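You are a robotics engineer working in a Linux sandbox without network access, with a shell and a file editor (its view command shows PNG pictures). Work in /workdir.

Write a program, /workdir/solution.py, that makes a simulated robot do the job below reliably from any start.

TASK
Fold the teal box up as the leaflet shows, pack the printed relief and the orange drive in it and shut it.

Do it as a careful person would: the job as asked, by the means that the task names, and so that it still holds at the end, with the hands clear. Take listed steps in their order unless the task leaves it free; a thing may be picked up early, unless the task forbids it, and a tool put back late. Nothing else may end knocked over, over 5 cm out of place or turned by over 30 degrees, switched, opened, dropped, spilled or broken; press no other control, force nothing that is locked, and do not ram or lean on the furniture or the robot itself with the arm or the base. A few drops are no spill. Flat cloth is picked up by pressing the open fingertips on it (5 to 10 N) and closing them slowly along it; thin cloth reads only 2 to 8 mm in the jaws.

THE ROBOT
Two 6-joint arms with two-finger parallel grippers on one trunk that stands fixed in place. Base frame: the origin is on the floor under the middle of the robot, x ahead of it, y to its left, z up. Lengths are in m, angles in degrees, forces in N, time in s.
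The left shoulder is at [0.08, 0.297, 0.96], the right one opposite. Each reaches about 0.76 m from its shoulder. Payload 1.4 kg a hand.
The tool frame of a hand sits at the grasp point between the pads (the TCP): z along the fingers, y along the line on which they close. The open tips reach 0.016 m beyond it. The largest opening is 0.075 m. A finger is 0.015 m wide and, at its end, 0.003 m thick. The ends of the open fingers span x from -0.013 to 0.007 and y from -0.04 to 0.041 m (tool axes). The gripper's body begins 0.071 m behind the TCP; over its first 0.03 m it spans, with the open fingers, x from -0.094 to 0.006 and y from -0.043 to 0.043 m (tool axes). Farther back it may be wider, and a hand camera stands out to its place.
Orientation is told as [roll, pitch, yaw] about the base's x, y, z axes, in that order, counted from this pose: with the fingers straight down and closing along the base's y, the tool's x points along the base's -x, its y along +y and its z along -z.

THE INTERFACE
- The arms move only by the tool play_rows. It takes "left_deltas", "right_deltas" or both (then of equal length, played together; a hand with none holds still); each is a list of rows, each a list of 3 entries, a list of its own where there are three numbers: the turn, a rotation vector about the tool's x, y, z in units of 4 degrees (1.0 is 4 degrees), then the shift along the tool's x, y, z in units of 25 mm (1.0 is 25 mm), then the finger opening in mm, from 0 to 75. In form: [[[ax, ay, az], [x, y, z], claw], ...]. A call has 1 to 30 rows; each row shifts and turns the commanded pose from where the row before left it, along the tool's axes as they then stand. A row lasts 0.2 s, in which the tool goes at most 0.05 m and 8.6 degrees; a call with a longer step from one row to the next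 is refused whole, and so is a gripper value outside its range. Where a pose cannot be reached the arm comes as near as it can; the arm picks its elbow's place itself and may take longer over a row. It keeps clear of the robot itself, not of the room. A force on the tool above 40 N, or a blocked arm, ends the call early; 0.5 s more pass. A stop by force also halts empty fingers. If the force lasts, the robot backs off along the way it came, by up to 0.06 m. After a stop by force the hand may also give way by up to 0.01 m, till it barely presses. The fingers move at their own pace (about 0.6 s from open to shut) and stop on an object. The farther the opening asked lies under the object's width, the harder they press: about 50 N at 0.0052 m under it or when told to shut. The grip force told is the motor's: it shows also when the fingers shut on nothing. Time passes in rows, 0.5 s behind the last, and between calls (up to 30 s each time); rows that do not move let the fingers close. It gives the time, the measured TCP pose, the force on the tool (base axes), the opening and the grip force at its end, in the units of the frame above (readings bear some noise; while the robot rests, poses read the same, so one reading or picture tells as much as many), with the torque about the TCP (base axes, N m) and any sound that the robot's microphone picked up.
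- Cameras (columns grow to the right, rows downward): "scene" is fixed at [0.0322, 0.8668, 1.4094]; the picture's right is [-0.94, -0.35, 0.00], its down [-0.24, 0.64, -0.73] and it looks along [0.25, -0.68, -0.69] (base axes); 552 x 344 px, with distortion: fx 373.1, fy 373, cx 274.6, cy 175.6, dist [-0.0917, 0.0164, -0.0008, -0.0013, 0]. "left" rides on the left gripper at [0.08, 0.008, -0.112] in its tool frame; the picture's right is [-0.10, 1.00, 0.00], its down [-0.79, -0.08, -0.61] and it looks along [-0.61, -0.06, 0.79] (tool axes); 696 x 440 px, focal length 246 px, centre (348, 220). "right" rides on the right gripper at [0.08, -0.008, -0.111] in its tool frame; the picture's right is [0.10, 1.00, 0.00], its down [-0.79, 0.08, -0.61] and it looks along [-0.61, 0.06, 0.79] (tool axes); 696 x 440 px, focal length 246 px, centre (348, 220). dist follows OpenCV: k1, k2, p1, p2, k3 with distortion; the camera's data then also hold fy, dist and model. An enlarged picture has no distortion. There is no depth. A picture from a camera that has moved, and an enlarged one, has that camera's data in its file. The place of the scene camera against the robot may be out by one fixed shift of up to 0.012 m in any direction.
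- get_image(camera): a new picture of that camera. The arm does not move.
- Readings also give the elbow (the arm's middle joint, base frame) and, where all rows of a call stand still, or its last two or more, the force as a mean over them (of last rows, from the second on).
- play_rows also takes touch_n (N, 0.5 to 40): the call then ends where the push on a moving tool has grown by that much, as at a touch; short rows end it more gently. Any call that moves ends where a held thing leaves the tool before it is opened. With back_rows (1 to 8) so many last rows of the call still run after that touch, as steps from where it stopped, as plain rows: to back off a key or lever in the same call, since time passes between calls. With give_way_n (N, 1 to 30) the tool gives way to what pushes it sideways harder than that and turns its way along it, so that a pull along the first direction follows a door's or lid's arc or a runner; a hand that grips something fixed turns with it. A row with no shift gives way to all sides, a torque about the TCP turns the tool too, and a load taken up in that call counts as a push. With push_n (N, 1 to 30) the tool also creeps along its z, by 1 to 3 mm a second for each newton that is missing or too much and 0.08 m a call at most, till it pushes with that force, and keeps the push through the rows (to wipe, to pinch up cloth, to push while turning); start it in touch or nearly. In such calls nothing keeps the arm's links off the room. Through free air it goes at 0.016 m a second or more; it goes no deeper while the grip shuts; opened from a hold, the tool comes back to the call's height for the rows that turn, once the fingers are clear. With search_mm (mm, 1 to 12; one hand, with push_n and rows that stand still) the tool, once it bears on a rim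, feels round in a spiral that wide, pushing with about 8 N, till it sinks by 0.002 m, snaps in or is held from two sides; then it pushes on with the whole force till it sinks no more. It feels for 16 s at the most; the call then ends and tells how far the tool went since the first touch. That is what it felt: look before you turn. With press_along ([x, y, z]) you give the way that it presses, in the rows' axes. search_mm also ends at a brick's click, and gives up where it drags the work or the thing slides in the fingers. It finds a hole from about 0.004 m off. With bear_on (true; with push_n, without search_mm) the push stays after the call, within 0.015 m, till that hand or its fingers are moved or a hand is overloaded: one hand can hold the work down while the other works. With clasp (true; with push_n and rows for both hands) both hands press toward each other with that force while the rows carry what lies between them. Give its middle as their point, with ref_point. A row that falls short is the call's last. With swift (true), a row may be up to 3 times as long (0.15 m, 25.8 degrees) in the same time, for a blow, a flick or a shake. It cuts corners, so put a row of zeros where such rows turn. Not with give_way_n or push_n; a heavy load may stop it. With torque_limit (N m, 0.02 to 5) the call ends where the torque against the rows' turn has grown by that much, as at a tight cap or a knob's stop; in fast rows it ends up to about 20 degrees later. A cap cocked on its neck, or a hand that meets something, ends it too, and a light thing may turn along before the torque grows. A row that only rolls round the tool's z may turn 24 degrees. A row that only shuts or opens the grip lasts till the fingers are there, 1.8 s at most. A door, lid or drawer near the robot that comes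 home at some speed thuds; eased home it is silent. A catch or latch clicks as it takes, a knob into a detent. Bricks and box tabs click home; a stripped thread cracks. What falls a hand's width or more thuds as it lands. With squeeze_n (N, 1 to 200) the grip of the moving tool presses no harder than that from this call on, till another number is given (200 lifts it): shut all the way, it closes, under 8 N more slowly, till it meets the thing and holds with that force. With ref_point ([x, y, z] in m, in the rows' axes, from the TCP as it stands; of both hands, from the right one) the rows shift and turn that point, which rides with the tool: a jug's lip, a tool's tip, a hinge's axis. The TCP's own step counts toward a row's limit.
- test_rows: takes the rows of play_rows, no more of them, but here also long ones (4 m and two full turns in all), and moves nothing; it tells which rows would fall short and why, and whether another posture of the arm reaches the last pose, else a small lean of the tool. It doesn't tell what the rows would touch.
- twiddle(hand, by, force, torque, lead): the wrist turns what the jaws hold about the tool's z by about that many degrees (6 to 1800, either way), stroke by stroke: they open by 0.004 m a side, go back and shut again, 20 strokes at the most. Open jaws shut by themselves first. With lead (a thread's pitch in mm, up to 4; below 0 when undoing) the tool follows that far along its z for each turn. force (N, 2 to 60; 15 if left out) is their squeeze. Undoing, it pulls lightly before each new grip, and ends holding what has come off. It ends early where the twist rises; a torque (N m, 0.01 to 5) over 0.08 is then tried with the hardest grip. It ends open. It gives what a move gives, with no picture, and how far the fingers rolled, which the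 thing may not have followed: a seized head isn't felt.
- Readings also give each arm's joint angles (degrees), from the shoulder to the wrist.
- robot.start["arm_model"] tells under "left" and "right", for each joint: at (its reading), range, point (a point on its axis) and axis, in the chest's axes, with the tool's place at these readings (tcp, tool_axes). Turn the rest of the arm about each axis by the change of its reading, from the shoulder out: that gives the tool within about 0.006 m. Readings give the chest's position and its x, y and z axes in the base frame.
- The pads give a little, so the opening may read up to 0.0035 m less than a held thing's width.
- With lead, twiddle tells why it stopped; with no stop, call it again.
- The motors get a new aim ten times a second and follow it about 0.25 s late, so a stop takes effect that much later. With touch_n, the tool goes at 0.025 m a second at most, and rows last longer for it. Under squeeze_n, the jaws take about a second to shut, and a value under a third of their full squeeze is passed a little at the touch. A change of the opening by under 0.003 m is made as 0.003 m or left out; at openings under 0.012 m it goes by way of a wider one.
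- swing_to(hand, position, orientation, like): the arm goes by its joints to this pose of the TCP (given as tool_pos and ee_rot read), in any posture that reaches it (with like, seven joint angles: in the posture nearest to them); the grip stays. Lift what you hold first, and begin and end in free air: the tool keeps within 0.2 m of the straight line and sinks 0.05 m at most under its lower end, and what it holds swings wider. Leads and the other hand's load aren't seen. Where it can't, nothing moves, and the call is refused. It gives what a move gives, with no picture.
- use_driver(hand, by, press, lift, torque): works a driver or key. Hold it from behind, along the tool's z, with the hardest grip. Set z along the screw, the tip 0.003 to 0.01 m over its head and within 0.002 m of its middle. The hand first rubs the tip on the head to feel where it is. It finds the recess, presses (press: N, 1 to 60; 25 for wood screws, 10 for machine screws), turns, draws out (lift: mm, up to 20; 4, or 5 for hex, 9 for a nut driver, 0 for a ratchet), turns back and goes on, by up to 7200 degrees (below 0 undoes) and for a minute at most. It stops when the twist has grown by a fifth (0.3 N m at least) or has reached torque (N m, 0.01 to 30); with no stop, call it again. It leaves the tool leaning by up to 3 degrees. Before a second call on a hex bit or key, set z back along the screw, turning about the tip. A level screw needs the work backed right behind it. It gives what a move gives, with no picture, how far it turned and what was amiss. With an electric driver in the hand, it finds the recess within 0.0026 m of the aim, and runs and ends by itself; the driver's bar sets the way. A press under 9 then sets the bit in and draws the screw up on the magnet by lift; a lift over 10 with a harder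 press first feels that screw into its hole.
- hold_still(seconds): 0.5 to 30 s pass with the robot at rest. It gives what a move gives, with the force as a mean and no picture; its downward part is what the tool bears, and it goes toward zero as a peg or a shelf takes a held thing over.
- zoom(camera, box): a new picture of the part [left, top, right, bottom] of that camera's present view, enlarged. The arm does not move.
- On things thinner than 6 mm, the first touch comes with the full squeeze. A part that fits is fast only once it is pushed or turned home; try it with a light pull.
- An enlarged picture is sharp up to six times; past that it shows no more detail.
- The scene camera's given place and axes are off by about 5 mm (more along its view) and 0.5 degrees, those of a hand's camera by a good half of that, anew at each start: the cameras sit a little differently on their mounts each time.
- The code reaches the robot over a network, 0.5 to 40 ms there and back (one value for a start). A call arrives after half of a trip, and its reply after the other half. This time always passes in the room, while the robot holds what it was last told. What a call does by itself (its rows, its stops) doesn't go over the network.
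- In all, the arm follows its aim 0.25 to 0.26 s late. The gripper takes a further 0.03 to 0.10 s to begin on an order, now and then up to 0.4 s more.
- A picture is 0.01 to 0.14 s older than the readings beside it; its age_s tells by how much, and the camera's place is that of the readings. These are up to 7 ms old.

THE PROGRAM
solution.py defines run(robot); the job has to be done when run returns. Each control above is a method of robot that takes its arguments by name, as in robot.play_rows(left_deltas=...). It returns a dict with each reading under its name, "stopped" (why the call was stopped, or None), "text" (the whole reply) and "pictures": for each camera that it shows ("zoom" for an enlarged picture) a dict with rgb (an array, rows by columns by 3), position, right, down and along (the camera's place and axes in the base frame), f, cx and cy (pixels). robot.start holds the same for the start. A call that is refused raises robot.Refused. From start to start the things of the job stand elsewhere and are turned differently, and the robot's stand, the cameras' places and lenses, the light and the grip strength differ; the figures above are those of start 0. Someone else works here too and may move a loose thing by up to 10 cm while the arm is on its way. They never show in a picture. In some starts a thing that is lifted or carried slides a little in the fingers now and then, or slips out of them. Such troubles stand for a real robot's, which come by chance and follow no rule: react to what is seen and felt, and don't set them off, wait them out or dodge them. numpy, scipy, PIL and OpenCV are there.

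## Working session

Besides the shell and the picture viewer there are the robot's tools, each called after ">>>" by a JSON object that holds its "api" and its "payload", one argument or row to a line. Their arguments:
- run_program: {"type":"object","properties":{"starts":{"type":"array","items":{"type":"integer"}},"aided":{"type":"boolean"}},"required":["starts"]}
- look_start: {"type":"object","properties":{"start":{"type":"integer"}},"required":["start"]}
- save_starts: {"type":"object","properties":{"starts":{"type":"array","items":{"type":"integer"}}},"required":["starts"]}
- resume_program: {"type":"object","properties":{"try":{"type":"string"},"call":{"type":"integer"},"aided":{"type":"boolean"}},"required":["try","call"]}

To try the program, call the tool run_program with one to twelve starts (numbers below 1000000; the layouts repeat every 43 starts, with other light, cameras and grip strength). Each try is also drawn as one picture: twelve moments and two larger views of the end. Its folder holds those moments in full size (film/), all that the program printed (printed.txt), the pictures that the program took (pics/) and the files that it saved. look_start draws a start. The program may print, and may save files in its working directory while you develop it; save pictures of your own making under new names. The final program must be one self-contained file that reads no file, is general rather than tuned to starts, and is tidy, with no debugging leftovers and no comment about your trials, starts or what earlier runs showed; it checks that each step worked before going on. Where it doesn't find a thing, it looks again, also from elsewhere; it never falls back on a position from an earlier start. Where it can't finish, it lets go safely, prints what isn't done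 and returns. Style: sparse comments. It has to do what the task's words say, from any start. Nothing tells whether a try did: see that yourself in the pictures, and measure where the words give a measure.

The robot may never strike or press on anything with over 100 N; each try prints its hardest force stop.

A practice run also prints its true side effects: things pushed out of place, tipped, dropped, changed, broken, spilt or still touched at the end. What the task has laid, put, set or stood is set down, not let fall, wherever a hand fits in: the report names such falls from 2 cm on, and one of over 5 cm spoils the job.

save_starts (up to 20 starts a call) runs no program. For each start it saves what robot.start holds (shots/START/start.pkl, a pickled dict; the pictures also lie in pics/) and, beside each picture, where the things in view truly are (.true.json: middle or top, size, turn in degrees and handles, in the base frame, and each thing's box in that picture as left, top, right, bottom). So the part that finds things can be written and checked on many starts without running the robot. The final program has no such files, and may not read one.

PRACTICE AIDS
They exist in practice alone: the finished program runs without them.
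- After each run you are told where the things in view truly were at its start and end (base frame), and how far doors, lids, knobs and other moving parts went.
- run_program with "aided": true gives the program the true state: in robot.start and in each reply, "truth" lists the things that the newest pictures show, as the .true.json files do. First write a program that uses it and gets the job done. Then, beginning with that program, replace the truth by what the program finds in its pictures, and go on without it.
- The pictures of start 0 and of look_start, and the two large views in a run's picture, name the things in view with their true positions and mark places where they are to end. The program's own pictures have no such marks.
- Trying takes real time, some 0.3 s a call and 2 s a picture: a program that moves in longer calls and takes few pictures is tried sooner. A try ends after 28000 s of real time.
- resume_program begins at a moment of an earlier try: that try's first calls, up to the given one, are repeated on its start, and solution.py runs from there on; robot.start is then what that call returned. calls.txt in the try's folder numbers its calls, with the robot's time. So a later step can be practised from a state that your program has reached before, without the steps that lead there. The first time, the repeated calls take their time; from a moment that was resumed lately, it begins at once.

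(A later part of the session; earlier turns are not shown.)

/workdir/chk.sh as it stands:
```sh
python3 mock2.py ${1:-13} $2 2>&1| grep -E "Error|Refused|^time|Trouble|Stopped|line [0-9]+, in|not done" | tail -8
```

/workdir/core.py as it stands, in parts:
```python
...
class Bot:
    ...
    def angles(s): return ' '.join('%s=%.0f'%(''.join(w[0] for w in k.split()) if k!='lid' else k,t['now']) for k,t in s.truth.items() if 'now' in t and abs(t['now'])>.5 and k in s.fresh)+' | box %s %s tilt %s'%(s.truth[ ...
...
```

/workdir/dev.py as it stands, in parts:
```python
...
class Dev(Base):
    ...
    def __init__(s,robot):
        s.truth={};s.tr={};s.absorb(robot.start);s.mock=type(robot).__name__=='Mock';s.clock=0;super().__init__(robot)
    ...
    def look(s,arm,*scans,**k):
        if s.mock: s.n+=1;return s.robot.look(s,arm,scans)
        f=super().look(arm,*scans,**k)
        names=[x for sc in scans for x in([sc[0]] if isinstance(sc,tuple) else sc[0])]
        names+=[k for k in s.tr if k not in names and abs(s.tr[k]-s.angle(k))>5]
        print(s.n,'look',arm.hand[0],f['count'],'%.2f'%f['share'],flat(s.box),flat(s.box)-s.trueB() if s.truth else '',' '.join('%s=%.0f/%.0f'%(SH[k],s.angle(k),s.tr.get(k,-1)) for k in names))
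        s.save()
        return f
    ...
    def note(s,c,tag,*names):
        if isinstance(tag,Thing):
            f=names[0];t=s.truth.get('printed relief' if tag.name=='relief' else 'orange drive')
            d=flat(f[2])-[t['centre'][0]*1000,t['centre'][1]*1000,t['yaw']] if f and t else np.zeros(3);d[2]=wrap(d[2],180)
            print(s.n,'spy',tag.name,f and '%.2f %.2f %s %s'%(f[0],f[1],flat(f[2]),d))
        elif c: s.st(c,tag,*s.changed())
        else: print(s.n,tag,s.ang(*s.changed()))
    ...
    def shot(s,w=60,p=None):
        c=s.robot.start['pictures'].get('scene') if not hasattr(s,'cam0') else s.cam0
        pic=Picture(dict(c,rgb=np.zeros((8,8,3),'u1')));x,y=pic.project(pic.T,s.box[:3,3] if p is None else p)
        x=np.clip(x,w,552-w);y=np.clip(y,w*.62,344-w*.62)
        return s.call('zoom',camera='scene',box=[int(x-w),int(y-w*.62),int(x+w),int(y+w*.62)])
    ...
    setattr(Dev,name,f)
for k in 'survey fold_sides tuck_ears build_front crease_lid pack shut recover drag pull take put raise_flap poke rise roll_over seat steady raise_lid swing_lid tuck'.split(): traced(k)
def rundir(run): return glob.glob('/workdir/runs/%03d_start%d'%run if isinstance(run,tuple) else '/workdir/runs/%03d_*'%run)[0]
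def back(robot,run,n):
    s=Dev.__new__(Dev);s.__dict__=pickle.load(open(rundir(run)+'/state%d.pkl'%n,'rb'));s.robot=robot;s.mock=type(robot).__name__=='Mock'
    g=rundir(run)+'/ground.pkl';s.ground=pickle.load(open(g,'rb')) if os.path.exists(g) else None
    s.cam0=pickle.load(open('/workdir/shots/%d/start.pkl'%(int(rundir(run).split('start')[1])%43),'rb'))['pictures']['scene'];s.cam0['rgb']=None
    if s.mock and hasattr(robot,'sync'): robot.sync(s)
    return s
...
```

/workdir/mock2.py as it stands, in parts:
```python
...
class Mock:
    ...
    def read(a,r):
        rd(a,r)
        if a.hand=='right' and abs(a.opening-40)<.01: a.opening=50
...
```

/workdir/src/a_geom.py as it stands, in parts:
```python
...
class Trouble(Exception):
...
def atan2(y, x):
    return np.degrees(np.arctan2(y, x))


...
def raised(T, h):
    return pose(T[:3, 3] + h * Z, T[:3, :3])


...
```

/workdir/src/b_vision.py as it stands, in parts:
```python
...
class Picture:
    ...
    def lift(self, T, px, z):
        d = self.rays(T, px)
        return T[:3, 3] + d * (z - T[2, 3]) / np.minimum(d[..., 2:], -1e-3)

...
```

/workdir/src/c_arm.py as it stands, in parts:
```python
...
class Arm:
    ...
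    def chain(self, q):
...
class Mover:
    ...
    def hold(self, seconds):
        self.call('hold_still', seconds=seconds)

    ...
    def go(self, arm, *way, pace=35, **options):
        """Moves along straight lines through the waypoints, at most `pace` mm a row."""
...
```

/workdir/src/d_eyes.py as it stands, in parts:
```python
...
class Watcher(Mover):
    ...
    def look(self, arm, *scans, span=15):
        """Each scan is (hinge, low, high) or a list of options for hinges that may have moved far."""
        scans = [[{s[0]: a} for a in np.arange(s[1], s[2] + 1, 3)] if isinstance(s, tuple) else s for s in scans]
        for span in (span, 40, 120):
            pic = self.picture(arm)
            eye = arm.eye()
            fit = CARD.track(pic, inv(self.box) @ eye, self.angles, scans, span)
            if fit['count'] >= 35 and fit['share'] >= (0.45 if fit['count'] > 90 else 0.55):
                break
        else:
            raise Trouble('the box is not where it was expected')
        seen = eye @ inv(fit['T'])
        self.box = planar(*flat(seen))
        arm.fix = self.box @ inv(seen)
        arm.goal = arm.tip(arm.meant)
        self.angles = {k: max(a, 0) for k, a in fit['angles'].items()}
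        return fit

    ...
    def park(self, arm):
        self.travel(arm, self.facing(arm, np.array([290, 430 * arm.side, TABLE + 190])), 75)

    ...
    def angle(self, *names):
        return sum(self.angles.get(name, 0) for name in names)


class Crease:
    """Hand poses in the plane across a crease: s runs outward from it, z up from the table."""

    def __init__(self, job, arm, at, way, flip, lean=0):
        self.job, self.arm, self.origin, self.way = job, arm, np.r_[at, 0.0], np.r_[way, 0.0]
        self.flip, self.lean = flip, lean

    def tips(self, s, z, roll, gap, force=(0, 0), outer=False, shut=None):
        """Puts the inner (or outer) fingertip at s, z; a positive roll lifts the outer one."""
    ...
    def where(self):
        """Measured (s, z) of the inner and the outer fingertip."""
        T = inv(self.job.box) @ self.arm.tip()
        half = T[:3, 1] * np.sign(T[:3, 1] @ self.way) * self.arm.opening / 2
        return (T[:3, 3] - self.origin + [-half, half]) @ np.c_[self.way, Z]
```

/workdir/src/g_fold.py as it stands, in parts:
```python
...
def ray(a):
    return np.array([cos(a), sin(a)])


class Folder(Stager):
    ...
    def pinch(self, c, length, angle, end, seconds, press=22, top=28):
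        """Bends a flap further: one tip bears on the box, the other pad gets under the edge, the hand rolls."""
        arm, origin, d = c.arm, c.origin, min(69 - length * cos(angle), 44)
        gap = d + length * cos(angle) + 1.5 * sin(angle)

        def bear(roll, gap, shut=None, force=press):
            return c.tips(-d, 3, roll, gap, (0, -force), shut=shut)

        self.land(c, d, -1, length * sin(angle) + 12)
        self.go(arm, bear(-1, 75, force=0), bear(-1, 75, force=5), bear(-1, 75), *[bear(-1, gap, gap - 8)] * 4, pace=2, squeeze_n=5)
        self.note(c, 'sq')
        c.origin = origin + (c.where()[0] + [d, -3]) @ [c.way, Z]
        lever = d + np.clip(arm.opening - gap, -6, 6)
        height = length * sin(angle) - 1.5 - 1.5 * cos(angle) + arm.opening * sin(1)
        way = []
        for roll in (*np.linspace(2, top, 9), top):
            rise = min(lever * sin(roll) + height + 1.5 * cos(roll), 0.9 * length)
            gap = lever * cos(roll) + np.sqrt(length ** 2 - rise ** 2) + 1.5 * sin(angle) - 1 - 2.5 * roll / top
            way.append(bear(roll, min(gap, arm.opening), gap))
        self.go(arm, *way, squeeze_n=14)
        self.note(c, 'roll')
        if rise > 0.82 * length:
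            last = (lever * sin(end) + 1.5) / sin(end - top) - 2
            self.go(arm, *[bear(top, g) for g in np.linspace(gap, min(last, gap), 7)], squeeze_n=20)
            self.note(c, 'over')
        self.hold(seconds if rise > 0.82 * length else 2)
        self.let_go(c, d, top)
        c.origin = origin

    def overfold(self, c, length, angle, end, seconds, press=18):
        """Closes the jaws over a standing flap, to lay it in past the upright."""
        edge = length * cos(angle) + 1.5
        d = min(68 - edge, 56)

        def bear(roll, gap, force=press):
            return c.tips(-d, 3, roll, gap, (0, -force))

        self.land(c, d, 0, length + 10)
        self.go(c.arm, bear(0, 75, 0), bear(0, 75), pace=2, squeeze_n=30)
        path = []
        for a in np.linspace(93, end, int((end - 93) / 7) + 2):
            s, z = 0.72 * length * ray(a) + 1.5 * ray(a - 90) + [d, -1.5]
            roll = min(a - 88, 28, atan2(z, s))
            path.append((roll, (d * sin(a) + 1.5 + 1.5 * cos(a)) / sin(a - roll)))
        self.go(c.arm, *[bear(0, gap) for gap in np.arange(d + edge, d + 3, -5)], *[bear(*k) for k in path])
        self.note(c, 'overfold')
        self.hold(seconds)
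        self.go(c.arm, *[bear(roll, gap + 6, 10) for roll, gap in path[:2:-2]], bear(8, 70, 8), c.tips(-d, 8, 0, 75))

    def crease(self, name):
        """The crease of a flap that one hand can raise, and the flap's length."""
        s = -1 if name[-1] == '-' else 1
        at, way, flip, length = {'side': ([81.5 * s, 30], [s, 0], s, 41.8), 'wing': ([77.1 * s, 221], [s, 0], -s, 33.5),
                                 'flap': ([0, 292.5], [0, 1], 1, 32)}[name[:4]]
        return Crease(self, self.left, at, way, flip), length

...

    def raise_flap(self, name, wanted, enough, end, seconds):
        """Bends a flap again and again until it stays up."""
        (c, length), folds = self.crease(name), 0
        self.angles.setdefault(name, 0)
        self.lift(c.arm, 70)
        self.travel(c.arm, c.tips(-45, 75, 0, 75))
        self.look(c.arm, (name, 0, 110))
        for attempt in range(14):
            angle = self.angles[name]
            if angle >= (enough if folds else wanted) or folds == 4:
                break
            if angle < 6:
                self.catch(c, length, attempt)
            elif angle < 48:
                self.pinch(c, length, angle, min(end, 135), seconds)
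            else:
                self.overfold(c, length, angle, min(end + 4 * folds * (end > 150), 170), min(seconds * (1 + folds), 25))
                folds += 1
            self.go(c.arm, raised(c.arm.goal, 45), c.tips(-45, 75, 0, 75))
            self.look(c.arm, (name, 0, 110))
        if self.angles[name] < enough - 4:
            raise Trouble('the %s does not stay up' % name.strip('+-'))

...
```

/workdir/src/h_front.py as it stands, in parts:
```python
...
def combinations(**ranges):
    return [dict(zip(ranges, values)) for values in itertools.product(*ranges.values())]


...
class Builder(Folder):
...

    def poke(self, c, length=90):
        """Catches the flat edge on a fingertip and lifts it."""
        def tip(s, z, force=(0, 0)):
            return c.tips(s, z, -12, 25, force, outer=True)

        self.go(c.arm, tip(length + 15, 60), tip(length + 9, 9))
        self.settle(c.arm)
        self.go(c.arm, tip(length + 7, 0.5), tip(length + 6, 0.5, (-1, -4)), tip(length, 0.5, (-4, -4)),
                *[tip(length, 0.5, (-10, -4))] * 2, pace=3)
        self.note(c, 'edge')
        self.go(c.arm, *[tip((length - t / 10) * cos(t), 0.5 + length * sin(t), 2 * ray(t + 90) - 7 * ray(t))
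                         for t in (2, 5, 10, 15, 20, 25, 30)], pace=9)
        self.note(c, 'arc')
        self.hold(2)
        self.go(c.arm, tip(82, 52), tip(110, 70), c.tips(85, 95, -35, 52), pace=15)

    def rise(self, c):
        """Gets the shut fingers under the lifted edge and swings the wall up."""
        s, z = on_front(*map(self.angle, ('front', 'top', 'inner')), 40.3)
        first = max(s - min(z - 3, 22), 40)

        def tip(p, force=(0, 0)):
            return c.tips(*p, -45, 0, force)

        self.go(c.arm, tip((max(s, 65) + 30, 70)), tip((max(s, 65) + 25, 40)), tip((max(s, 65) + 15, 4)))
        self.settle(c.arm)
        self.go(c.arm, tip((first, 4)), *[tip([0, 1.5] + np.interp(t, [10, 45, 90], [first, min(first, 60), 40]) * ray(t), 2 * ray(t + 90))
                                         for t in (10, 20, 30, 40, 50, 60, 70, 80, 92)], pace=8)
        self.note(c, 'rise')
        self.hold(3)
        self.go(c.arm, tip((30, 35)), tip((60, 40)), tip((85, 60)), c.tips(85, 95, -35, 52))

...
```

View /workdir/start0/pics/000_scene.png

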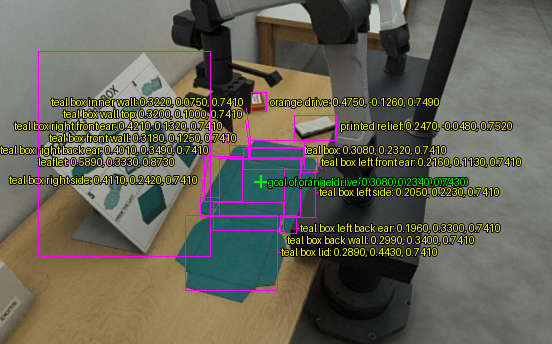

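```bash
cd /workdir && cat runs/096_start10/printed.txt | cut -c1-200; head -120 runs/082_start5/printed.txt | cut -c1-170
```

```text
180 look l 194 0.91 [372.9 136.1  -7.2] [ 2.9 -1.9 -0.2] s+=65/66
185 overfold in [-45.6   2.3] out [-13.7  19.3] F [ 1.2 -0.3 16. ] gap 36.1 1 s+=131
189 look l 187 0.87 [372.5 135.6  -7.1] [ 2.5 -1.4 -0.1] s+=73/74
194 136 in [-56.7   2. ] out [-19.3  22.5] F [ 3.3 -0.2 16. ] gap 42.6 0 s+=133
28.476537970993796 132.6147181398434
195 3 in [-54.9   3.1] out [-17.   22.7] F [ 2.7 -0.6 11.8] gap 42.6 0 s+=134
196 6 in [-54.    3.3] out [-18.4  21.3] F [ 1.7 -0.5 12.9] gap 39.9 2 s+=136 be+=-4 fe+=-4
197 9 in [-54.1   3.3] out [-18.4  20.8] F [ 2.8  0.4 13. ] gap 39.8 1 s+=137 be+=-5 fe+=-5
198 12 in [-52.    3.8] out [-18.1  19.9] F [ 2.8  0.2 12.3] gap 37.5 4 s+=139 be+=-8 fe+=-8
199 15 in [-52.2   3.7] out [-18.   19.1] F [ 1.9 -1.2 12.5] gap 37.5 4 s+=140 be+=-10 fe+=-10
200 19 in [-51.1   4.1] out [-18.7  17.6] F [ 1.9 -0.2 12.5] gap 35.1 4 s+=142 be+=-12 fe+=-12
201 24 in [-49.7   6.1] out [-18.9  17.3] F [ 1.2 -0.5 14.7] gap 32.8 4 s+=143 be+=-14 fe+=-13
203 held in [-50.3   5.5] out [-19.4  16.7] F [ 1.8 -0.4 13.7] gap 32.8 4 s+=144 be+=-17 fe+=-17
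s+=86 be+=-5 fe+=-5
0 sight (np.int64(268), np.float64(0.97))
3 sight (np.int64(314), np.float64(0.96))
5 sight (np.int64(238), np.float64(0.9))
7 sight (np.int64(274), np.float64(0.96))
9 sight (np.int64(217), np.float64(0.96))
11 sight (np.int64(241), np.float64(0.96))
14 sight (np.int64(320), np.float64(0.92))
16 sight (np.int64(305), np.float64(0.93))
18 sight (np.int64(282), np.float64(0.91))
20 sight (np.int64(394), np.float64(0.96))
22 sight (np.int64(305), np.float64(0.92))
22 >> survey t=29
26 spy relief None
26 spy relief 0.97 1.00 [ 345. -213.    1.] [-22.   0.  -1.]
26 spy drive None
26 spy drive 0.88 0.74 [ 550. -332.   21.] [-22.   3.   4.]
29 spy drive 0.87 0.72 [ 549. -331.   18.] [-23.   4.   1.]
31 spy drive None
33 spy drive 0.79 1.00 [ 552. -335.   12.] [-20.   0.  -5.]
ground 235.0 -570.0 [650, 670, 695, 0]
33 >> fold_sides t=44
33 >> drag [385. 140.   0.] t=44
42 look l 282 0.98 [415.9 109.2   1.9] [-22.1  -1.8  -0.1] 
42 >> drag [385. 140.   0.] t=63
50 look l 313 0.95 [394.  132.9   2.2] [-23.   -2.1   0.2] 
51 >> raise_flap side+ t=80
54 look l 234 0.94 [394.8 133.1   2. ] [-22.2  -1.9   0. ] s+=1/0
59 sq in [-20.2   2.5] out [47.5  0.5] F [ 1.  -1.3 21.2] gap 67.7 12 
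60 roll in [-27.8   3.6] out [17.4 26.6] F [ 0.2 -0.7 15.9] gap 50.7 0 s+=6
63 look l 209 0.97 [397.1 134.6   2.4] [-20.9  -0.4   0.4] s+=5/6
68 sq in [-19.2   2.1] out [46.7 -0. ] F [ 0.2  0.8 20.2] gap 66.0 12 
69 roll in [-25.3   3.7] out [21.3 27.6] F [ 0.3 -0.2 16.2] gap 52.4 3 s+=44
72 look l 232 0.97 [394.5 133.9   1.9] [-20.5  -1.1  -0.1] s+=17/20
77 sq in [-22.6   1.7] out [41.   1.1] F [ 2.5 -0.8 21.8] gap 63.6 13 s+=22
78 roll in [-30.    3.4] out [17.6 28.1] F [ 2.  -0.6 17.5] gap 53.7 0 s+=64
82 look l 212 0.96 [393.  132.9   1.7] [-22.   -1.1  -0.3] s+=31/33
87 sq in [-29.7   1.9] out [38.  1.] F [ 0.9 -0.7 21.9] gap 67.7 9 s+=35
88 roll in [-35.4   3.2] out [ 5.2 24. ] F [-0.8 -1.6 17.8] gap 45.6 0 s+=94
89 over in [-33.1   3.4] out [-12.3  14.3] F [ 3.1  1.  13.7] gap 23.5 4 s+=121
93 look l 195 0.95 [391.  132.8   1.8] [-21.   -1.2  -0.2] s+=71/71
99 overfold in [-53.7   1. ] out [-20.1  18.2] F [ 0.  -0.9 19.5] gap 37.7 4 be+=-2 s+=136 fe+=-2
103 look l 177 0.87 [389.2 132.8   1.7] [-22.8  -1.2  -0.3] s+=81/81
104 >> raise_flap side- t=183
107 look l 166 0.96 [389.3 133.4   1.9] [-22.7  -0.6  -0.1] s-=1/0
112 sq in [-20.5   1.4] out [45.8 -0.4] F [ 1.1 -0.3 21.6] gap 66.3 14 s+=81
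113 roll in [-29.4   5.2] out [16.6 28.8] F [ 1.6 -0.3 21.5] gap 51.7 0 s-=8
116 look l 184 0.99 [384.5 133.    1.7] [-24.5  -1.   -0.3] s-=7/8
121 sq in [-22.5   1.3] out [43.4 -1. ] F [ 0.7 -0.7 22.7] gap 66.0 10 
122 roll in [-25.7   5.5] out [21.4 30.7] F [-0.4 -2.  22.8] gap 53.4 7 s-=51
125 look l 157 0.96 [385.1 132.8   1.7] [-23.9  -1.2  -0.3] s-=20/23
130 sq in [-27.7   1.7] out [39.6  0.9] F [ 0.5 -1.6 21.8] gap 67.3 4 s-=23
131 roll in [-31.8   4.8] out [16.7 30. ] F [-0.9 -1.  22.1] gap 54.7 0 s-=72
135 look l 149 0.95 [382.9 132.7   1.4] [-24.1  -0.3   0.4] s-=36/39
138 sq in [-30.6   1.2] out [32.3  0.7] F [ 0.6 -1.6 22.6] gap 62.9 5 s-=42
139 roll in [-39.4   5.4] out [-2.  24.8] F [ 0.2 -0.7 22.9] gap 42.2 0 s-=98
140 over in [-36.9   5.6] out [-18.3  15.5] F [-0.5  0.1 22.8] gap 21.1 5 s-=134
144 look l 134 0.91 [382.5 133.6   1.2] [-23.5   0.6   0.2] s-=80/80
144 >> tuck_ears t=256
156 ear 0 s-=80 be+=145 s+=79
159 look l 162 0.92 [382.6 133.4   1.2] [-24.4  -1.6   0.2] be+=84/84
163 ear 0 be+=161 fe+=-1
166 look l 170 0.92 [384.2 132.7   1.2] [-22.8  -2.3   0.2] be+=96/96
169 ear 0 be-=157 s-=78 be+=96
172 look l 181 0.91 [383.  131.7   1.2] [-24.   -3.3   0.2] be-=91/91
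182 ear 8 be-=91 s+=82 fe+=128
185 look r 128 0.92 [389.5 133.6   1.2] [-20.5  -0.4   0.2] fe+=71/71
190 ear 0 s-=76 fe-=140 s+=79 fe+=71
193 look r 167 0.88 [387.5 134.3   1.4] [-22.5   0.3   0.4] fe-=78/78
194 >> build_front t=359
199 spy relief 0.97 1.00 [ 346. -212.    2.] [-21.   1.   0.]
199 spy drive 0.88 0.71 [ 552. -331.   17.] [-20.   4.   0.]
201 spy drive None
203 spy drive 0.79 1.00 [ 552. -337.   18.] [-20.  -2.   1.]
210 look r 236 0.86 [388.7 132.1   1.2] [-21.3  -0.9   0.2] fro=0/0 top=0/0 inn=0/-0
210 >> poke t=382
214 edge in [61.9  5.9] out [87.5  0.2] F [-0.7 -9.8  4.5] gap 26.2 4 fe-=78
215 arc in [15.4 59.6] out [39.3 51.8] F [-2.2 -0.9  0.6] gap 25.2 0 
218 look r 243 0.86 [388.9 132.9   1.2] [-21.1  -1.1   0.2] fro=0/0 top=1/-0 inn=0/-0
218 >> poke t=394
222 edge in [61.8  5.4] out [87.4 -0.3] F [-0.5 -9.2  2.9] gap 26.2 4 
223 arc in [12.1 62. ] out [36.1 53.7] F [ 0.3  1.1 -0.6] gap 25.5 0 
226 look r 243 0.86 [388.4 133.4   1.3] [-21.6  -1.6   0.3] fro=0/0 top=1/-0 inn=0/-0
226 >> poke t=407
230 edge in [62.   5.8] out [87.6  0.1] F [-1.2 -9.8  4.1] gap 26.2 4 
231 arc in [13.3 58.7] out [37.5 50.7] F [-1.8  0.  -0.3] gap 25.5 0 
234 look r 245 0.86 [388.5 133.6   1.3] [-21.5  -1.4   0.3] fro=0/0 top=0/-0 inn=0/-0
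234 >> poke t=420
236 edge in [62.   5.3] out [86.9 -0.2] F [-1.1 -9.4  3.4] gap 25.5 4 
237 arc in [12.1 61.5] out [35.6 53.6] F [-0.3 -0.3 -0.5] gap 24.8 0 
240 look r 244 0.85 [388.3 134.7   1.4] [-21.7  -1.3  -0.6] fro=0/0 top=0/-0 inn=0/-0
240 >> poke t=432
244 edge in [62.  6.] out [87.6  0.4] F [-0.4 -9.6  3.6] gap 26.2 4 
245 arc in [12.7 61.4] out [36.5 53.4] F [-0.1 -0.1 -0.4] gap 25.2 0 
248 look r 244 0.87 [388.7 135.3   1.5] [-21.3  -0.7  -0.5] fro=0/0 top=0/-0 inn=0/-0
248 >> poke t=444
252 edge in [62.9  5.3] out [87.8 -0.2] F [-0.3 -9.3  3.5] gap 25.5 4 
253 arc in [11.2 61.2] out [34.7 53.2] F [0.4 0.6 0.5] gap 24.8 0 
256 look r 240 0.86 [388.3 135.7   1.6] [-20.7  -1.3  -0.4] fro=0/0 top=1/-0 inn=0/-0
256 >> poke t=457
260 edge in [62.2  5.3] out [87.8 -0.3] F [ 0.2 -9.3  3.2] gap 26.2 4 
261 arc in [48.  51.5] out [73.2 46. ] F [ 2.  -5.5  0.4] gap 25.8 3 fro=18 top=14 inn=13
264 look r 242 0.86 [388.3 136.2   1.6] [-20.7  -0.8  -0.4] fro=2/3 top=0/-1 inn=0/-1
264 >> poke t=470
266 edge in [62.6  5.4] out [87.2 -0.1] F [-0.9 -9.4  3.1] gap 25.2 4 fro=3 top=-2 inn=-1
267 arc in [45. 55.] out [69.5 49.4] F [ 1.5 -4.9  1.3] gap 25.2 3 fro=23 top=14 inn=12
270 look r 240 0.86 [388.3 137.    1.7] [-20.7  -1.   -0.3] fro=5/6 top=4/-0 inn=0/0
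270 >> rise t=482
274 rise in [-2.  48.6] out [-2.  48.6] F [ 0.8 -4.4  1.7] gap 0.0 41 fe-=97 fro=92 top=3 inn=2 s+=74 fe+=96
277 look r 173 0.68 [385.7 137.7   2. ] [-23.3  -0.3   0. ] fro=51/50 top=0/1 inn=0/1
277 >> roll_over t=495
281 a in [-19.1  75.2] out [22.9 45. ] F [-1.  -1.5  0. ] gap 51.7 0 fe-=81 fro=65 fe+=81
282 STOP stopped in row 8 (right hand): the force on the tool passed its limit at 40 N (the readings are from after the stop); the commanded pose is now the measured one
Trouble: a move was cut short: stopped in row 8 (right hand): the force on the tool passed its limit at 40 N (the readings are from after the stop); the commanded pose is
282 >> recover t=502
289 >> build_front t=517
294 spy relief 0.97 1.00 [ 345. -213.    1.] [-22.   0.  -1.]
294 spy drive 0.87 0.78 [ 550. -331.   19.] [-22.   4.   2.]
296 spy drive None
298 spy drive 0.79 1.00 [ 550. -335.   11.] [-22.   0.  -6.]
306 look r 104 0.81 [388.2 138.7   1.7] [-20.8  -0.3  -0.3] fro=42/50 top=0/1 inn=0/1
```

```bash
cd /workdir && grep -n -E "drag|look l|Trouble" runs/082_start10/printed.txt | head -40 | cut -c1-140; grep -E "drag|look l" runs/082_start13/printed.txt | head -8| cut -c1-140; cat runs/066_start13/printed.txt | cut -c1-170
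```

```text
18:27 >> drag [385. 140.   0.] t=38
19:35 look l 310 0.96 [378.6 105.6 -15.5] [ 2.6 -1.4 -0.5] 
20:35 >> drag [385. 140.   0.] t=60
21:43 look l 309 0.95 [374.3 129.2 -10.6] [ 3.3 -0.8 -0.6] 
22:43 >> drag [385. 140.   0.] t=76
23:51 look l 293 0.95 [373.7 136.8  -8.3] [ 3.7 -0.2 -0.3] 
24:51 >> drag [385. 140.   0.] t=91
25:59 look l 267 0.96 [374.1 136.2  -7.9] [ 3.1 -0.8  0.1] 
26:59 >> drag [385. 140.   0.] t=107
27:67 look l 267 0.97 [374.1 136.2  -7.7] [ 3.1 -1.8 -0.7] 
28:67 >> drag [385. 140.   0.] t=122
29:75 look l 270 0.98 [374.2 136.3  -7.6] [ 3.2 -1.7 -0.6] 
30:75 >> drag [385. 140.   0.] t=138
31:83 look l 266 0.98 [374.2 136.7  -7.7] [ 3.2 -1.3 -0.7] 
32:Trouble: the box does not slide into place
35:89 >> drag [385. 140.   0.] t=164
36:97 look l 260 0.96 [373.6 136.7  -7.5] [ 2.6 -1.3 -0.5] 
37:97 >> drag [385. 140.   0.] t=177
38:105 look l 268 0.97 [373.9 136.6  -7.4] [ 2.9 -1.4 -0.4] 
39:105 >> drag [385. 140.   0.] t=192
40:113 look l 260 0.96 [375.  137.9  -7.2] [ 4.  -0.1 -0.2] 
41:113 >> drag [385. 140.   0.] t=208
42:121 look l 265 0.97 [375.1 136.9  -7.2] [ 4.1 -1.1 -0.2] 
43:121 >> drag [385. 140.   0.] t=224
44:129 look l 264 0.96 [374.2 137.   -7.1] [ 3.2 -1.  -0.1] 
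45:129 >> drag [385. 140.   0.] t=240
46:137 look l 266 0.97 [374.1 137.2  -7.1] [ 3.1 -0.8 -0.1] 
48:141 look l 238 0.94 [374.5 136.4  -7.3] [ 3.5 -1.6 -0.3] s+=1/0
51:150 look l 233 0.94 [377.8 135.3  -7.2] [ 3.8 -2.7 -0.2] s+=0/0
54:159 look l 236 0.93 [379.9 134.8  -7.1] [ 3.9 -2.2 -0.1] s+=0/0
57:168 look l 243 0.93 [382.4 133.8  -7.1] [ 4.4 -3.2 -0.1] s+=0/0
60:177 look l 227 0.93 [384.1 134.1  -7. ] [ 3.1 -1.9 -1. ] s+=0/0
63:186 look l 241 0.95 [386.3 133.2  -7. ] [ 4.3 -2.8 -1. ] s+=0/0
66:195 look l 240 0.94 [386.7 133.4  -7. ] [ 3.7 -2.6 -1. ] s+=0/0
69:204 look l 236 0.91 [388.8 132.3  -6.9] [ 3.8 -2.7 -0.9] s+=0/1
72:213 look l 236 0.92 [391.9 131.8  -6.8] [ 3.9 -3.2 -0.8] s+=0/1
75:222 look l 238 0.93 [394.  131.5  -6.6] [ 4.  -2.5 -0.6] s+=0/1
78:231 look l 234 0.94 [395.8 131.2  -6.4] [ 3.8 -2.8 -0.4] s+=8/12
81:241 look l 223 0.91 [396.6 130.9  -6.4] [ 3.6 -2.1 -0.4] s+=24/27
82:Trouble: the side does not stay up
35 >> drag [405. 140.   0.] t=48
43 look l 317 0.96 [399.9 120.1  -5. ] [-7.1 -2.9  0. ] 
43 >> drag [405. 140.   0.] t=65
51 look l 309 0.95 [402.9 133.5  -2.5] [-7.1 -2.5 -0.5] 
55 look l 235 0.91 [403.2 133.2  -2.5] [-6.8 -2.8 -0.5] s+=1/0
64 look l 218 0.91 [407.7 132.4  -2.5] [-5.3 -2.6 -0.5] s+=4/7
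73 look l 228 0.91 [403.8 132.2  -2.7] [-6.2 -2.8 -0.7] s+=18/21
83 look l 222 0.91 [401.1 132.2  -3. ] [-5.9 -2.8 -0. ] s+=28/31
210 under in [71.2  0.2] out [71.2  0.2] F [-1.5 -5.9  1.8] gap 0.0 44 fro=6 top=17 inn=2
211 rise in [48.6 39.5] out [48.6 39.5] F [-1.  -2.8  0. ] gap 0.0 44 fro=28 top=28 inn=6
212 rise in [15.7 50.9] out [15.7 50.9] F [ 0.9 -2.4  0.2] gap 0.0 44 fro=65 top=27 inn=5
213 rise in [-2.8 47.9] out [-2.8 47.9] F [-0.7 -2.6  1.9] gap 0.0 43 fro=89 top=22 inn=3
216 look r 182 0.56 [377.9 140.7  -2.4] [-7.1 -1.3  0.6] fro=43/48 top=0/18 inn=0/3
220 a in [-20.6  80.8] out [20.6 49.9] F [-2.2 -2.   1.4] gap 51.5 0 fro=87 top=28 inn=6 fe-=90 fe+=90 s-=75 s+=75
221 b in [-39.1  68.9] out [ 2.2 37.8] F [-2.1 -2.5  2.6] gap 51.7 0 fro=93 top=39 inn=13 fe-=102 fe+=102 s-=76 s+=76
222 c in [-44.7  61.9] out [-2.7 31. ] F [-0.9 -4.6  9.3] gap 52.1 3 fro=94 top=46 inn=16 fe-=107 fe+=107 s-=77 s+=77
223 look r 183 0.80 [380.3 142.3  -2.7] [-4.7  0.3  0.3] fro=93/94 top=54/46 inn=11/16 fe-=80/107 fe+=68/107
224 w9 1 in [-31.1  57.3] out [14.6 26. ] F [0.4 1.7 5.2] gap 55.3 2 fro=83 top=60 inn=16 fe-=94 fe+=93 s-=80 s+=80
225 w0 1 in [-40.6  51.4] out [ 4.6 20.5] F [-0.9 -4.9  5.4] gap 54.7 0 fro=92 top=58 inn=19 fe-=105 fe+=104 s-=82 s+=82
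226 w9 1 in [-32.   47.8] out [13.6 16.2] F [-0.2  1.8  6.7] gap 55.5 3 fro=82 top=72 inn=21 fe-=93 fe+=91 s-=84 s+=84
227 w0 1 in [-43.1  43.5] out [ 1.8 12. ] F [-0.4 -4.3  3.5] gap 54.9 0 fro=91 top=71 inn=19 fe-=102 fe+=100 s-=86 s+=86
228 w9 1 in [-34.4  41.2] out [11.2  9.5] F [-0.6  2.4  5.3] gap 55.5 3 fro=83 top=81 inn=21 fe-=91 fe+=89 s-=87 s+=87
229 w1 1 in [-44.3  34.4] out [0.2 3.6] F [ 0.2 -1.8  3.6] gap 54.1 1 fro=91 top=85 inn=19 fe-=95 fe+=95 s-=88 s+=88
230 205 in [-43.4  23.4] out [0.1 4.6] F [-1.1 -2.1  4.3] gap 47.3 0 fro=89 top=98 inn=20 fe-=92 fe+=91 s-=90 s+=90
231 230 in [-33.4   9.7] out [-0.5  4.8] F [-3.7 -3.4  4.9] gap 33.3 2 fro=89 top=98 inn=45 fe-=90 fe+=90 s-=90 s+=90
232 250 in [-24.5   7.1] out [-0.9  6.8] F [-2.  -4.8  4.9] gap 23.6 9 fro=89 top=97 inn=60 fe-=90 fe+=90 s-=90 s+=90
233 270 in [-20.8   8.1] out [-1.9  7.5] F [ 1.3 -1.6  4.2] gap 19.0 24 fro=89 top=84 inn=79 fe-=90 fe+=90 s-=89 s+=89
234 clamp in [-11.7   8.1] out [-2.8  7.9] F [0.7 0.2 3.3] gap 8.9 28 fro=90 top=72 inn=108 fe-=90 fe+=90 s-=88 s+=88
235 down in [-12.8   9.6] out [-4.1  9.4] F [-0.7 -0.6 18. ] gap 8.7 32 fro=90 top=72 inn=108 fe-=90 fe+=90 s-=88 s+=88
s-=88 be-=81 fe-=90 fro=90 top=75 inn=104 s+=88 be+=78 fe+=90
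```

```bash
cd /workdir && cp -r src st/src_1500 && python3 - <<'E'
import re
p='src/d_eyes.py';s=open(p).read()
s=s.replace("""    def __init__(self, job, arm, at, way, flip, lean=0):
        self.job, self.arm, self.origin, self.way = job, arm, np.r_[at, 0.0], np.r_[way, 0.0]
        self.flip, self.lean = flip, lean
""","""    def __init__(self, job, arm, at, way, flip, lean=0, room=56):
        self.job, self.arm, self.origin, self.way = job, arm, np.r_[at, 0.0], np.r_[way, 0.0]
        self.flip, self.lean, self.room, self.lead = flip, lean, room, 0
""")
open(p,'w').write(s)
p='src/g_fold.py';s=open(p).read()
s=s.replace("min(69 - length * cos(angle), 44)","min(69 - length * cos(angle), 0.78 * c.room)")
s=s.replace("d = min(68 - edge, 56)","d = min(68 - edge, c.room)")
s=s.replace("def overfold(self, c, length, angle, end, seconds, press=18):","def overfold(self, c, length, angle, end, seconds, crush=0, press=18):")
s=s.replace("""        self.note(c, 'overfold')
        self.hold(seconds)
""","""        self.note(c, 'overfold')
        if crush and d > 53:
            self.crush(c, crush, seconds)
        else:
            self.hold(seconds)
""")
s=s.replace("""    def crease(self, name):""","""    def crush(self, c, press, seconds):
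        \"\"\"Leans on the laid-in flap with the outer tip alone.\"\"\"
        gap, reach = c.arm.opening, c.where()[1] - [0, 1.5]
        way = [c.tips(*([0, 1.5] + norm(reach) * ray(atan2(*reach[::-1]) + k)), roll, gap - k / 3, (-0.21 * press, -press), outer=True)
               for k, roll in ((4, 26), (9, 22), (15, 16), (20, 10))]
        self.go(c.arm, *way)
        self.note(c, 'crush')
        self.hold(seconds)
        self.note(c, 'held')
        self.go(c.arm, *way[2::-1])

    def crease(self, name):""")
s=s.replace("""        s = -1 if name[-1] == '-' else 1
        at, way""","""        if name == 'top':
            return Crease(self, self.right, [-15, -129.5], [0, -1], -1, room=36), 47.1
        s = -1 if name[-1] == '-' else 1
        at, way""")
s=s.replace("min(seconds * (1 + folds), 25))","min(seconds * (1 + folds), 25), crush)")
s=s.replace("def raise_flap(self, name, wanted, enough, end, seconds):","def raise_flap(self, name, wanted, enough, end, seconds, crush=0):")
open(p,'w').write(s)
p='src/d_eyes.py';s=open(p).read()
s=s.replace("{k: max(a, 0) for k, a in fit['angles'].items()}","{k: a if 'ear' in k else max(a, 0) for k, a in fit['angles'].items()}")
open(p,'w').write(s)
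E
cat > solution.py <<'E'
import sys; sys.path.insert(0,'/workdir')
from dev import *
def which(robot):
    t={k['name']:k for k in robot.start['truth']}
    return t
def find(robot,cands):
    if type(robot).__name__=='Mock': return cands[0]
    p=np.array(robot.start['left_tool_pos'])*1000;q=np.array(robot.start['right_tool_pos'])*1000
    def d(c):
        b=back(robot,*c);return norm(b.left.chain(b.left.q)[0][:3,3]-p)+norm(b.right.chain(b.right.q)[0][:3,3]-q)
    return min(cands,key=d)
def run(robot):
    b=back(robot,*find(robot,[((82,5),193),((82,13),200)]))
    b.lift(b.left,120);b.park(b.left)
    b.angles['front']=0
    b.raise_flap('top',74,70,145,4)
    b.shot(40)
E
sh chk.sh 5; python3 mock2.py 5 | tail -30; sed -n '/tuck_ears/,/poke/p' runs/082_start13/printed.txt | cut -c1-150
```

```text
  File "/workdir/dev.py", line 60, in f
  File "/workdir/src/g_fold.py", line 140, in raise_flap
  File "/workdir/src/g_fold.py", line 68, in pinch
  File "/workdir/src/c_arm.py", line 223, in go
  File "/workdir/mock2.py", line 65, in command
  File "/workdir/src/c_arm.py", line 153, in command
    raise Stopped('the %s hand cannot reach there' % self.hand)
c_arm.Stopped: the right hand cannot reach there
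195 >> raise_flap top t=4
201 sq in [-25.4  10.2] out [36.2  8.1] F [0 0 0] gap 61.6 0 fe-=78
UNREACH ['run', 'f', 'raise_flap', 'pinch', 'go'] [375.6   5.4 761.5] [ 0.1 -4.2 -9.1] [ 44.   78.9  25.2  87.  104.2  47. ] [ 44.4  84.   18.   87.  106.   45.7]
time 12 pics 1 cpu 0 {'pinch miss': (-28, 201, 'r', 375, 4, 760)}
156 >> tuck_ears t=263
166 ear 0 s-=73 s+=80 be+=154
169 look l 168 0.93 [386.9 129.3  -3.9] [-6.1 -2.7  0.1] be+=90/89
174 ear 0 s-=69 be-=158 be+=89
177 look l 180 0.87 [386.  128.1  -4. ] [-7.  -3.9  0. ] be-=92/92
191 ear 0 be-=92 s+=85 fe+=135
194 look r 125 0.91 [388.2 128.7  -3.7] [-7.8 -3.3  0.3] fe+=75/75
197 ear 0 fe-=138 s+=82 fe+=75
200 look r 176 0.89 [386.8 131.2  -3.5] [-9.2 -0.8  0.5] fe-=77/77
201 >> build_front t=352
206 spy relief 0.92 1.00 [ 398. -169.  171.] [-5. -1.  0.]
206 spy drive None
208 spy drive None
210 spy drive 0.77 1.00 [ 527. -243.  112.] [-11.  -4.  -2.]
217 look r 250 0.82 [391.1 127.1  -4.2] [-4.9 -4.9 -0.2] fro=0/0 top=0/0 inn=0/-0
217 >> poke t=376Traceback (most recent call last):
  File "/workdir/mock2.py", line 78, in <module>
    try: runpy.run_path(sys.argv[2] if len(sys.argv)>2 else 'solution.py')['run'](m)
         ~~~~~~~~~~~~~~~~~~~~~~~~~~~~~~~~~~~~~~~~~~~~~~~~~~~~~~~~~~~~~~~~~~~~~~~~^^^
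  File "solution.py", line 16, in run
    b.raise_flap('top',74,70,145,4)
    ~~~~~~~~~~~~^^^^^^^^^^^^^^^^^^^
  File "/workdir/dev.py", line 60, in f
    r=getattr(Base,name)(s,*a,**k)
  File "/workdir/src/g_fold.py", line 140, in raise_flap
    self.pinch(c, length, angle, min(end, 135), seconds)
    ~~~~~~~~~~^^^^^^^^^^^^^^^^^^^^^^^^^^^^^^^^^^^^^^^^^^
  File "/workdir/src/g_fold.py", line 68, in pinch
    self.go(arm, *way, squeeze_n=14)
    ~~~~~~~^^^^^^^^^^^^^^^^^^^^^^^^^
  File "/workdir/src/c_arm.py", line 223, in go
    plan.append(arm.command(mix(T0, T, t), gap0 + t * (gap - gap0), wrench0 + t * (wrench - wrench0)))
                ~~~~~~~~~~~^^^^^^^^^^^^^^^^^^^^^^^^^^^^^^^^^^^^^^^^^^^^^^^^^^^^^^^^^^^^^^^^^^^^^^^^^^
  File "/workdir/mock2.py", line 65, in command
    try: c=cm(a,T,gap,W)
           ~~^^^^^^^^^^^
  File "/workdir/src/c_arm.py", line 153, in command
    raise Stopped('the %s hand cannot reach there' % self.hand)
c_arm.Stopped: the right hand cannot reach there
```

```bash
cd /workdir && python3 - <<'E'
p='src/g_fold.py';s=open(p).read()
s=s.replace("""        if name == 'top':
            return Crease(self, self.right, [-15, -129.5], [0, -1], -1, room=36), 47.1
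""","""        if name == 'top':
            return Crease(self, self.left, [-12, -129.5], [0, -1], -1, room=36), 47.1
""")
s=s.replace("""        if rise > 0.82 * length:
            last""","""        if rise > 0.82 * length and end > top + 90:
            last""")
open(p,'w').write(s)
p='src/h_front.py';s=open(p).read()
a=s.index("    def poke(");b=s.index("    def rise(")
s=s[:a]+'''    def raise_front(self):
        """Bends the front wall, with the creased inner wall standing on it, until it stays half up."""
        c = Crease(self, self.left, [-12, -86.6], [0, -1], -1, room=46)
        for _ in range(7):
            front, top = self.angle('front'), self.angle('top')
            if front > 46:
                return
            self.go(c.arm, c.tips(-30, 100, 0, 75))
            if front + top < 100:
                self.go(c.arm, c.tips(-4, 80, 0, 75), c.tips(-4, 14, 0, 75))
            self.pinch(c, 44.4, front, 96, 6)
            self.go(c.arm, raised(c.arm.goal, 80), c.tips(-30, 100, 0, 75))
            self.look(c.arm, combinations(front=range(0, 66, 3), top=(top - 8, top, top + 8)))
        raise Trouble('the front wall does not stay up')

'''+s[b:]
open(p,'w').write(s)
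p='dev.py';s=open(p).read()
s=s.replace("raise_flap poke rise","raise_flap raise_front rise")
s+='''def find(robot,cands):
    if type(robot).__name__=='Mock': return back(robot,*next((c for c in cands if c[0][1]==int(sys.argv[1])),cands[0]))
    p=np.array(robot.start['left_tool_pos'])*1000;q=np.array(robot.start['right_tool_pos'])*1000
    def d(c):
        b=back(robot,*c);return norm(b.left.chain(b.left.q)[0][:3,3]-p)+norm(b.right.chain(b.right.q)[0][:3,3]-q)
    return back(robot,*min(cands,key=d))
'''
open(p,'w').write(s)
E
cat > solution.py <<'E'
import sys; sys.path.insert(0,'/workdir')
from dev import *
def run(robot):
    b=find(robot,[((82,5),193),((82,13),200)])
    b.lift(b.right,120);b.park(b.right)
    b.angles['front']=0
    b.raise_flap('top',74,70,145,4)
    b.shot(40)
    b.raise_front()
    b.shot(40)
E
sh chk.sh 5; python3 mock2.py 5 | tail -30
```

```text
time 162 pics 10 cpu 1 {}
  File "/workdir/mock2.py", line 78, in <module>
  File "solution.py", line 9, in run
  File "/workdir/dev.py", line 60, in f
  File "/workdir/src/h_front.py", line 34, in raise_front
    raise Trouble('the front wall does not stay up')
a_geom.Trouble: the front wall does not stay up
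195 >> raise_flap top t=4
202 sq in [-19.6   8.4] out [42.   7.8] F [0 0 0] gap 61.6 0 fe-=78
203 roll in [-21.9   8.7] out [23.8 33.9] F [0 0 0] gap 52.2 0 
212 overfold in [-32.    8.1] out [-11.4  19.4] F [0 0 0] gap 23.5 0 
217 >> raise_front t=37
223 sq in [-18.2   7.8] out [42.8  7.1] F [0 0 0] gap 61.0 0 
224 roll in [-20.3   8.5] out [29.2 35.8] F [0 0 0] gap 56.6 0 
233 sq in [-26.5   7.8] out [35.3  7. ] F [0 0 0] gap 61.9 0 
234 roll in [-28.6   8.4] out [10.1 29.7] F [0 0 0] gap 44.2 0 
243 sq in [-26.5   7.8] out [35.3  7. ] F [0 0 0] gap 61.9 0 
244 roll in [-28.6   8.4] out [10.1 29.7] F [0 0 0] gap 44.2 0 
253 sq in [-26.5   7.8] out [35.3  7. ] F [0 0 0] gap 61.9 0 
254 roll in [-28.6   8.4] out [10.1 29.7] F [0 0 0] gap 44.2 0 
263 sq in [-26.5   7.8] out [35.3  7. ] F [0 0 0] gap 61.9 0 
264 roll in [-28.6   8.4] out [10.1 29.7] F [0 0 0] gap 44.2 0 
273 sq in [-26.5   7.8] out [35.3  7. ] F [0 0 0] gap 61.9 0 
274 roll in [-28.6   8.4] out [10.1 29.7] F [0 0 0] gap 44.2 0 
283 sq in [-26.5   7.8] out [35.3  7. ] F [0 0 0] gap 61.9 0 
284 roll in [-28.6   8.4] out [10.1 29.7] F [0 0 0] gap 44.2 0 
time 162 pics 10 cpu 1 {}Traceback (most recent call last):
  File "/workdir/mock2.py", line 78, in <module>
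    try: runpy.run_path(sys.argv[2] if len(sys.argv)>2 else 'solution.py')['run'](m)
         ~~~~~~~~~~~~~~~~~~~~~~~~~~~~~~~~~~~~~~~~~~~~~~~~~~~~~~~~~~~~~~~~~~~~~~~~^^^
  File "solution.py", line 9, in run
    b.raise_front()
    ~~~~~~~~~~~~~^^
  File "/workdir/dev.py", line 60, in f
    r=getattr(Base,name)(s,*a,**k)
  File "/workdir/src/h_front.py", line 34, in raise_front
    raise Trouble('the front wall does not stay up')
a_geom.Trouble: the front wall does not stay up
```

>>> {"api": "resume_program", "payload": {
  "try": "runs/082_start5",
  "call": 193,
  "aided": true
}}

```text
start 5: the program ran to its end; ended at 540 s after 121 calls; force stops 0; side effects: none; picture: runs/097_start5/film.png
truly, at the start (base frame, m): teal box middle [0.492, 0.023, 0.741], turned -3.0 degrees; printed relief middle [0.367, -0.213, 0.752], turned 2.0 degrees; teal box inside top [0.492, 0.024, 0.743], turned -3.0 degrees; orange drive middle [0.572, -0.335, 0.749], turned 17.0 degrees; teal box left back ear middle [0.394, 0.136, 0.741], turned to 0.0 degrees (shut 90.0, open 0.0); teal box left side middle [0.389, 0.028, 0.741], turned to 0.0 degrees (shut 90.0, open 0.0); teal box left lid wing middle [0.409, 0.241, 0.741], turned to 0.0 degrees (shut 90.0, open 0.0); teal box back wall middle [0.497, 0.131, 0.741], turned to -0.0 degrees (shut 90.0, open 0.0); teal box left front ear middle [0.383, -0.082, 0.741], turned to -0.0 degrees (shut 90.0, open 0.0); teal box lid middle [0.502, 0.234, 0.741], turned to 0.0 degrees (shut 90.0, open 0.0); teal box front wall middle [0.486, -0.085, 0.741], turned to -0.0 degrees (shut 90.0, open 0.0); teal box wall top middle [0.485, -0.11, 0.741], turned to 0.0 degrees (shut 90.0, open 0.0); teal box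 inner wall middle [0.483, -0.135, 0.741], turned to 0.0 degrees (shut 90.0, open 0.0); teal box right back ear middle [0.6, 0.125, 0.741], turned to 0.0 degrees (shut 90.0, open 0.0); teal box right side middle [0.595, 0.017, 0.741], turned to 0.0 degrees (shut 90.0, open 0.0); teal box lid flap middle [0.508, 0.332, 0.741], turned to 0.0 degrees (shut 90.0, open 0.0)
truly, at the end (base frame, m): teal box middle [0.41, 0.14, 0.741], turned 1.0 degrees; printed relief middle [0.367, -0.213, 0.752], turned 2.0 degrees; teal box inside top [0.41, 0.142, 0.743], turned 1.0 degrees; orange drive middle [0.572, -0.335, 0.749], turned 17.0 degrees; teal box inner wall middle [0.413, 0.045, 0.801], turned to -0.2 degrees (shut 90.0, open 0.0); teal box wall top middle [0.413, 0.032, 0.781], turned to 65.5 degrees (shut 90.0, open 0.0); teal box front wall middle [0.413, 0.041, 0.76], turned to 57.0 degrees (shut 90.0, open 0.0); teal box left front ear middle [0.35, 0.05, 0.77], turned to 78.4 degrees (shut 90.0, open 0.0); teal box right front ear middle [0.474, 0.054, 0.77], turned to 80.4 degrees (shut 90.0, open 0.0); teal box left side middle [0.322, 0.138, 0.762], turned to 72.5 degrees (shut 90.0, open 0.0); teal box right side middle [0.498, 0.142, 0.762], turned to 73.1 degrees (shut 90.0, open 0.0); teal box left back ear middle [0.343, 0.221, 0.769], turned to 90.5 degrees (shut 90.0, open 0.0); teal box right back ear middle [0.473, 0.222, 0.769], turned to 95.4 degrees (shut 90.0, open 0.0); teal box back wall middle [0.407, 0.248, 0.742], turned to 0.0 degrees (shut 90.0, open 0.0); teal box lid middle [0.405, 0.351, 0.742], turned to -0.0 degrees (shut 90.0, open 0.0); teal box left lid wing middle [0.311, 0.352, 0.742], turned to 0.3 degrees (shut 90.0, open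 0.0)
truly, parts that move: teal box left back ear turns from 90 (shut) to 0 (open) degrees: 0 at the start, -1 to 157.4 on the way, 90.5 at the end; teal box left side turns from 90 (shut) to 0 (open) degrees: 0 at the start, 0 to 134.7 on the way, 72.5 at the end; teal box left lid wing turns from 90 (shut) to 0 (open) degrees: 0 at the start, 0 to 0.4 on the way, 0.3 at the end; teal box back wall turns from 90 (shut) to 0 (open) degrees: -0 at the start, -0.3 to 0.3 on the way, 0 at the end; teal box left front ear turns from 90 (shut) to 0 (open) degrees: -0 at the start, -1.1 to 139.8 on the way, 78.4 at the end; teal box lid turns from 90 (shut) to 0 (open) degrees: 0 at the start, -0.3 to 0.1 on the way, -0 at the end; teal box front wall turns from 90 (shut) to 0 (open) degrees: -0 at the start, -0.1 to 99.5 on the way, 57 at the end; teal box wall top turns from 90 (shut) to 0 (open) degrees: 0 at the start, 0 to 141.5 on the way, 65.5 at the end
15.5] gap 56.8 5 top=25 inn=14
219 look l 211 0.85 [388.2 133.8   1.4] [-21.8  -3.2   0.4] top=6/7
223 sq in [-15.    2.8] out [49.9  1.9] F [ 0.7 -1.7 21. ] gap 64.9 13 top=7 inn=-1
224 roll in [-22.3   3.3] out [29.3 30. ] F [ 0.8 -2.3 18.5] gap 58.1 3 top=34 inn=14
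228 look l 195 0.83 [389.7 132.8   1.4] [-20.3  -4.2   0.4] top=11/14
234 sq in [-18.6   1.7] out [46.7  0.9] F [-0.2 -0.5 20. ] gap 65.3 14 top=14
235 roll in [-22.3   2.9] out [28.2 29.6] F [ 1.4 -2.9 19.5] gap 57.1 1 top=43 inn=13
239 look l 209 0.83 [389.1 133.1   1.2] [-20.9  -4.9   0.2] top=16/19
244 sq in [-20.5   2.3] out [46.5  1.3] F [ 1.8 -1.1 22.2] gap 67.0 7 top=19 inn=-1
245 roll in [-22.8   3.4] out [27.  29.8] F [ 1.5 -1.9 18.8] gap 56.4 0 top=52 inn=12
249 look l 194 0.82 [389.4 133.6   1.3] [-20.6  -4.4   0.3] top=25/25
254 sq in [-21.6   2.1] out [42.3  1.2] F [ 0.5  0.7 19.7] gap 63.9 12 top=26 inn=1
255 roll in [-25.4   3.2] out [21.2 27.7] F [ 1.4 -2.6 19.3] gap 52.7 0 top=60 inn=10
259 look l 201 0.83 [389.2 134.4   1.3] [-20.8  -4.6   0.3] top=32/31
264 sq in [-25.5   2.1] out [41.1  0.9] F [ 1.1 -1.2 21.7] gap 66.6 3 top=31 inn=1
265 roll in [-29.5   2.9] out [15.5 25.5] F [ 0.9 -2.7 19.1] gap 50.3 0 top=73 inn=10
269 look l 193 0.82 [389.  135.2   1.3] [-21.   -3.8   0.3] top=40/39
274 sq in [-25.4   1.7] out [32.1  0. ] F [ 0.9 -0.2 21.4] gap 57.5 1 top=46 inn=3
275 roll in [-29.6   2.8] out [ 6.1 21.1] F [ 1.2 -0.6 19.6] gap 40.1 0 top=89 inn=10
276 over in [-28.2   3.1] out [-12.2  11.4] F [ 0.4 -1.8 19.3] gap 18.0 3 fe-=86 top=136 inn=7 fe+=86
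280 look l 186 0.79 [388.8 135.    1.4] [-21.2  -4.    0.4] top=85/81
281 >> raise_front t=488
288 sq in [-19.9   1.9] out [44.4  1. ] F [ 1.9 -1.9 20.9] gap 64.3 10 fe-=78 fro=2 top=95 inn=2 fe+=71
289 roll in [-25.4   2.1] out [26.2 29. ] F [ 1.4 -1.1 20.8] gap 58.1 4 fro=44 s+=77 fe+=73
293 look l 229 0.63 [388.  136.3   1.3] [-22.   -3.7   0.3] fro=24/20 top=80/81
299 sq in [-25.6   2.3] out [39.3  1.2] F [ 0.6 -0.7 20.1] gap 64.9 6 fro=28 top=81 fe+=71
300 roll in [-28.9   2.2] out [16.7 25.8] F [ 1.6 -1.1 21.2] gap 51.3 0 fe-=91 fro=75 top=71 s+=74 fe+=92
304 look l 278 0.83 [388.7 137.8   1.5] [-21.3  -2.2   0.5] fro=42/39 top=68/71
308 sq in [-32.1   2.1] out [28.8  1.1] F [ 0.5 -0.3 20.2] gap 60.9 2 fe-=78 fro=52 fe+=74
309 roll in [-37.4   2.5] out [ 1.1 21.2] F [ 0.3 -1.8 21.1] gap 42.8 2 s-=73 fe-=134 fro=99 top=64 fe+=142
313 look l 260 0.87 [388.6 137.5   1.4] [-21.4  -2.5   0.4] fro=58/57 top=64/66 fe+=71/80
```

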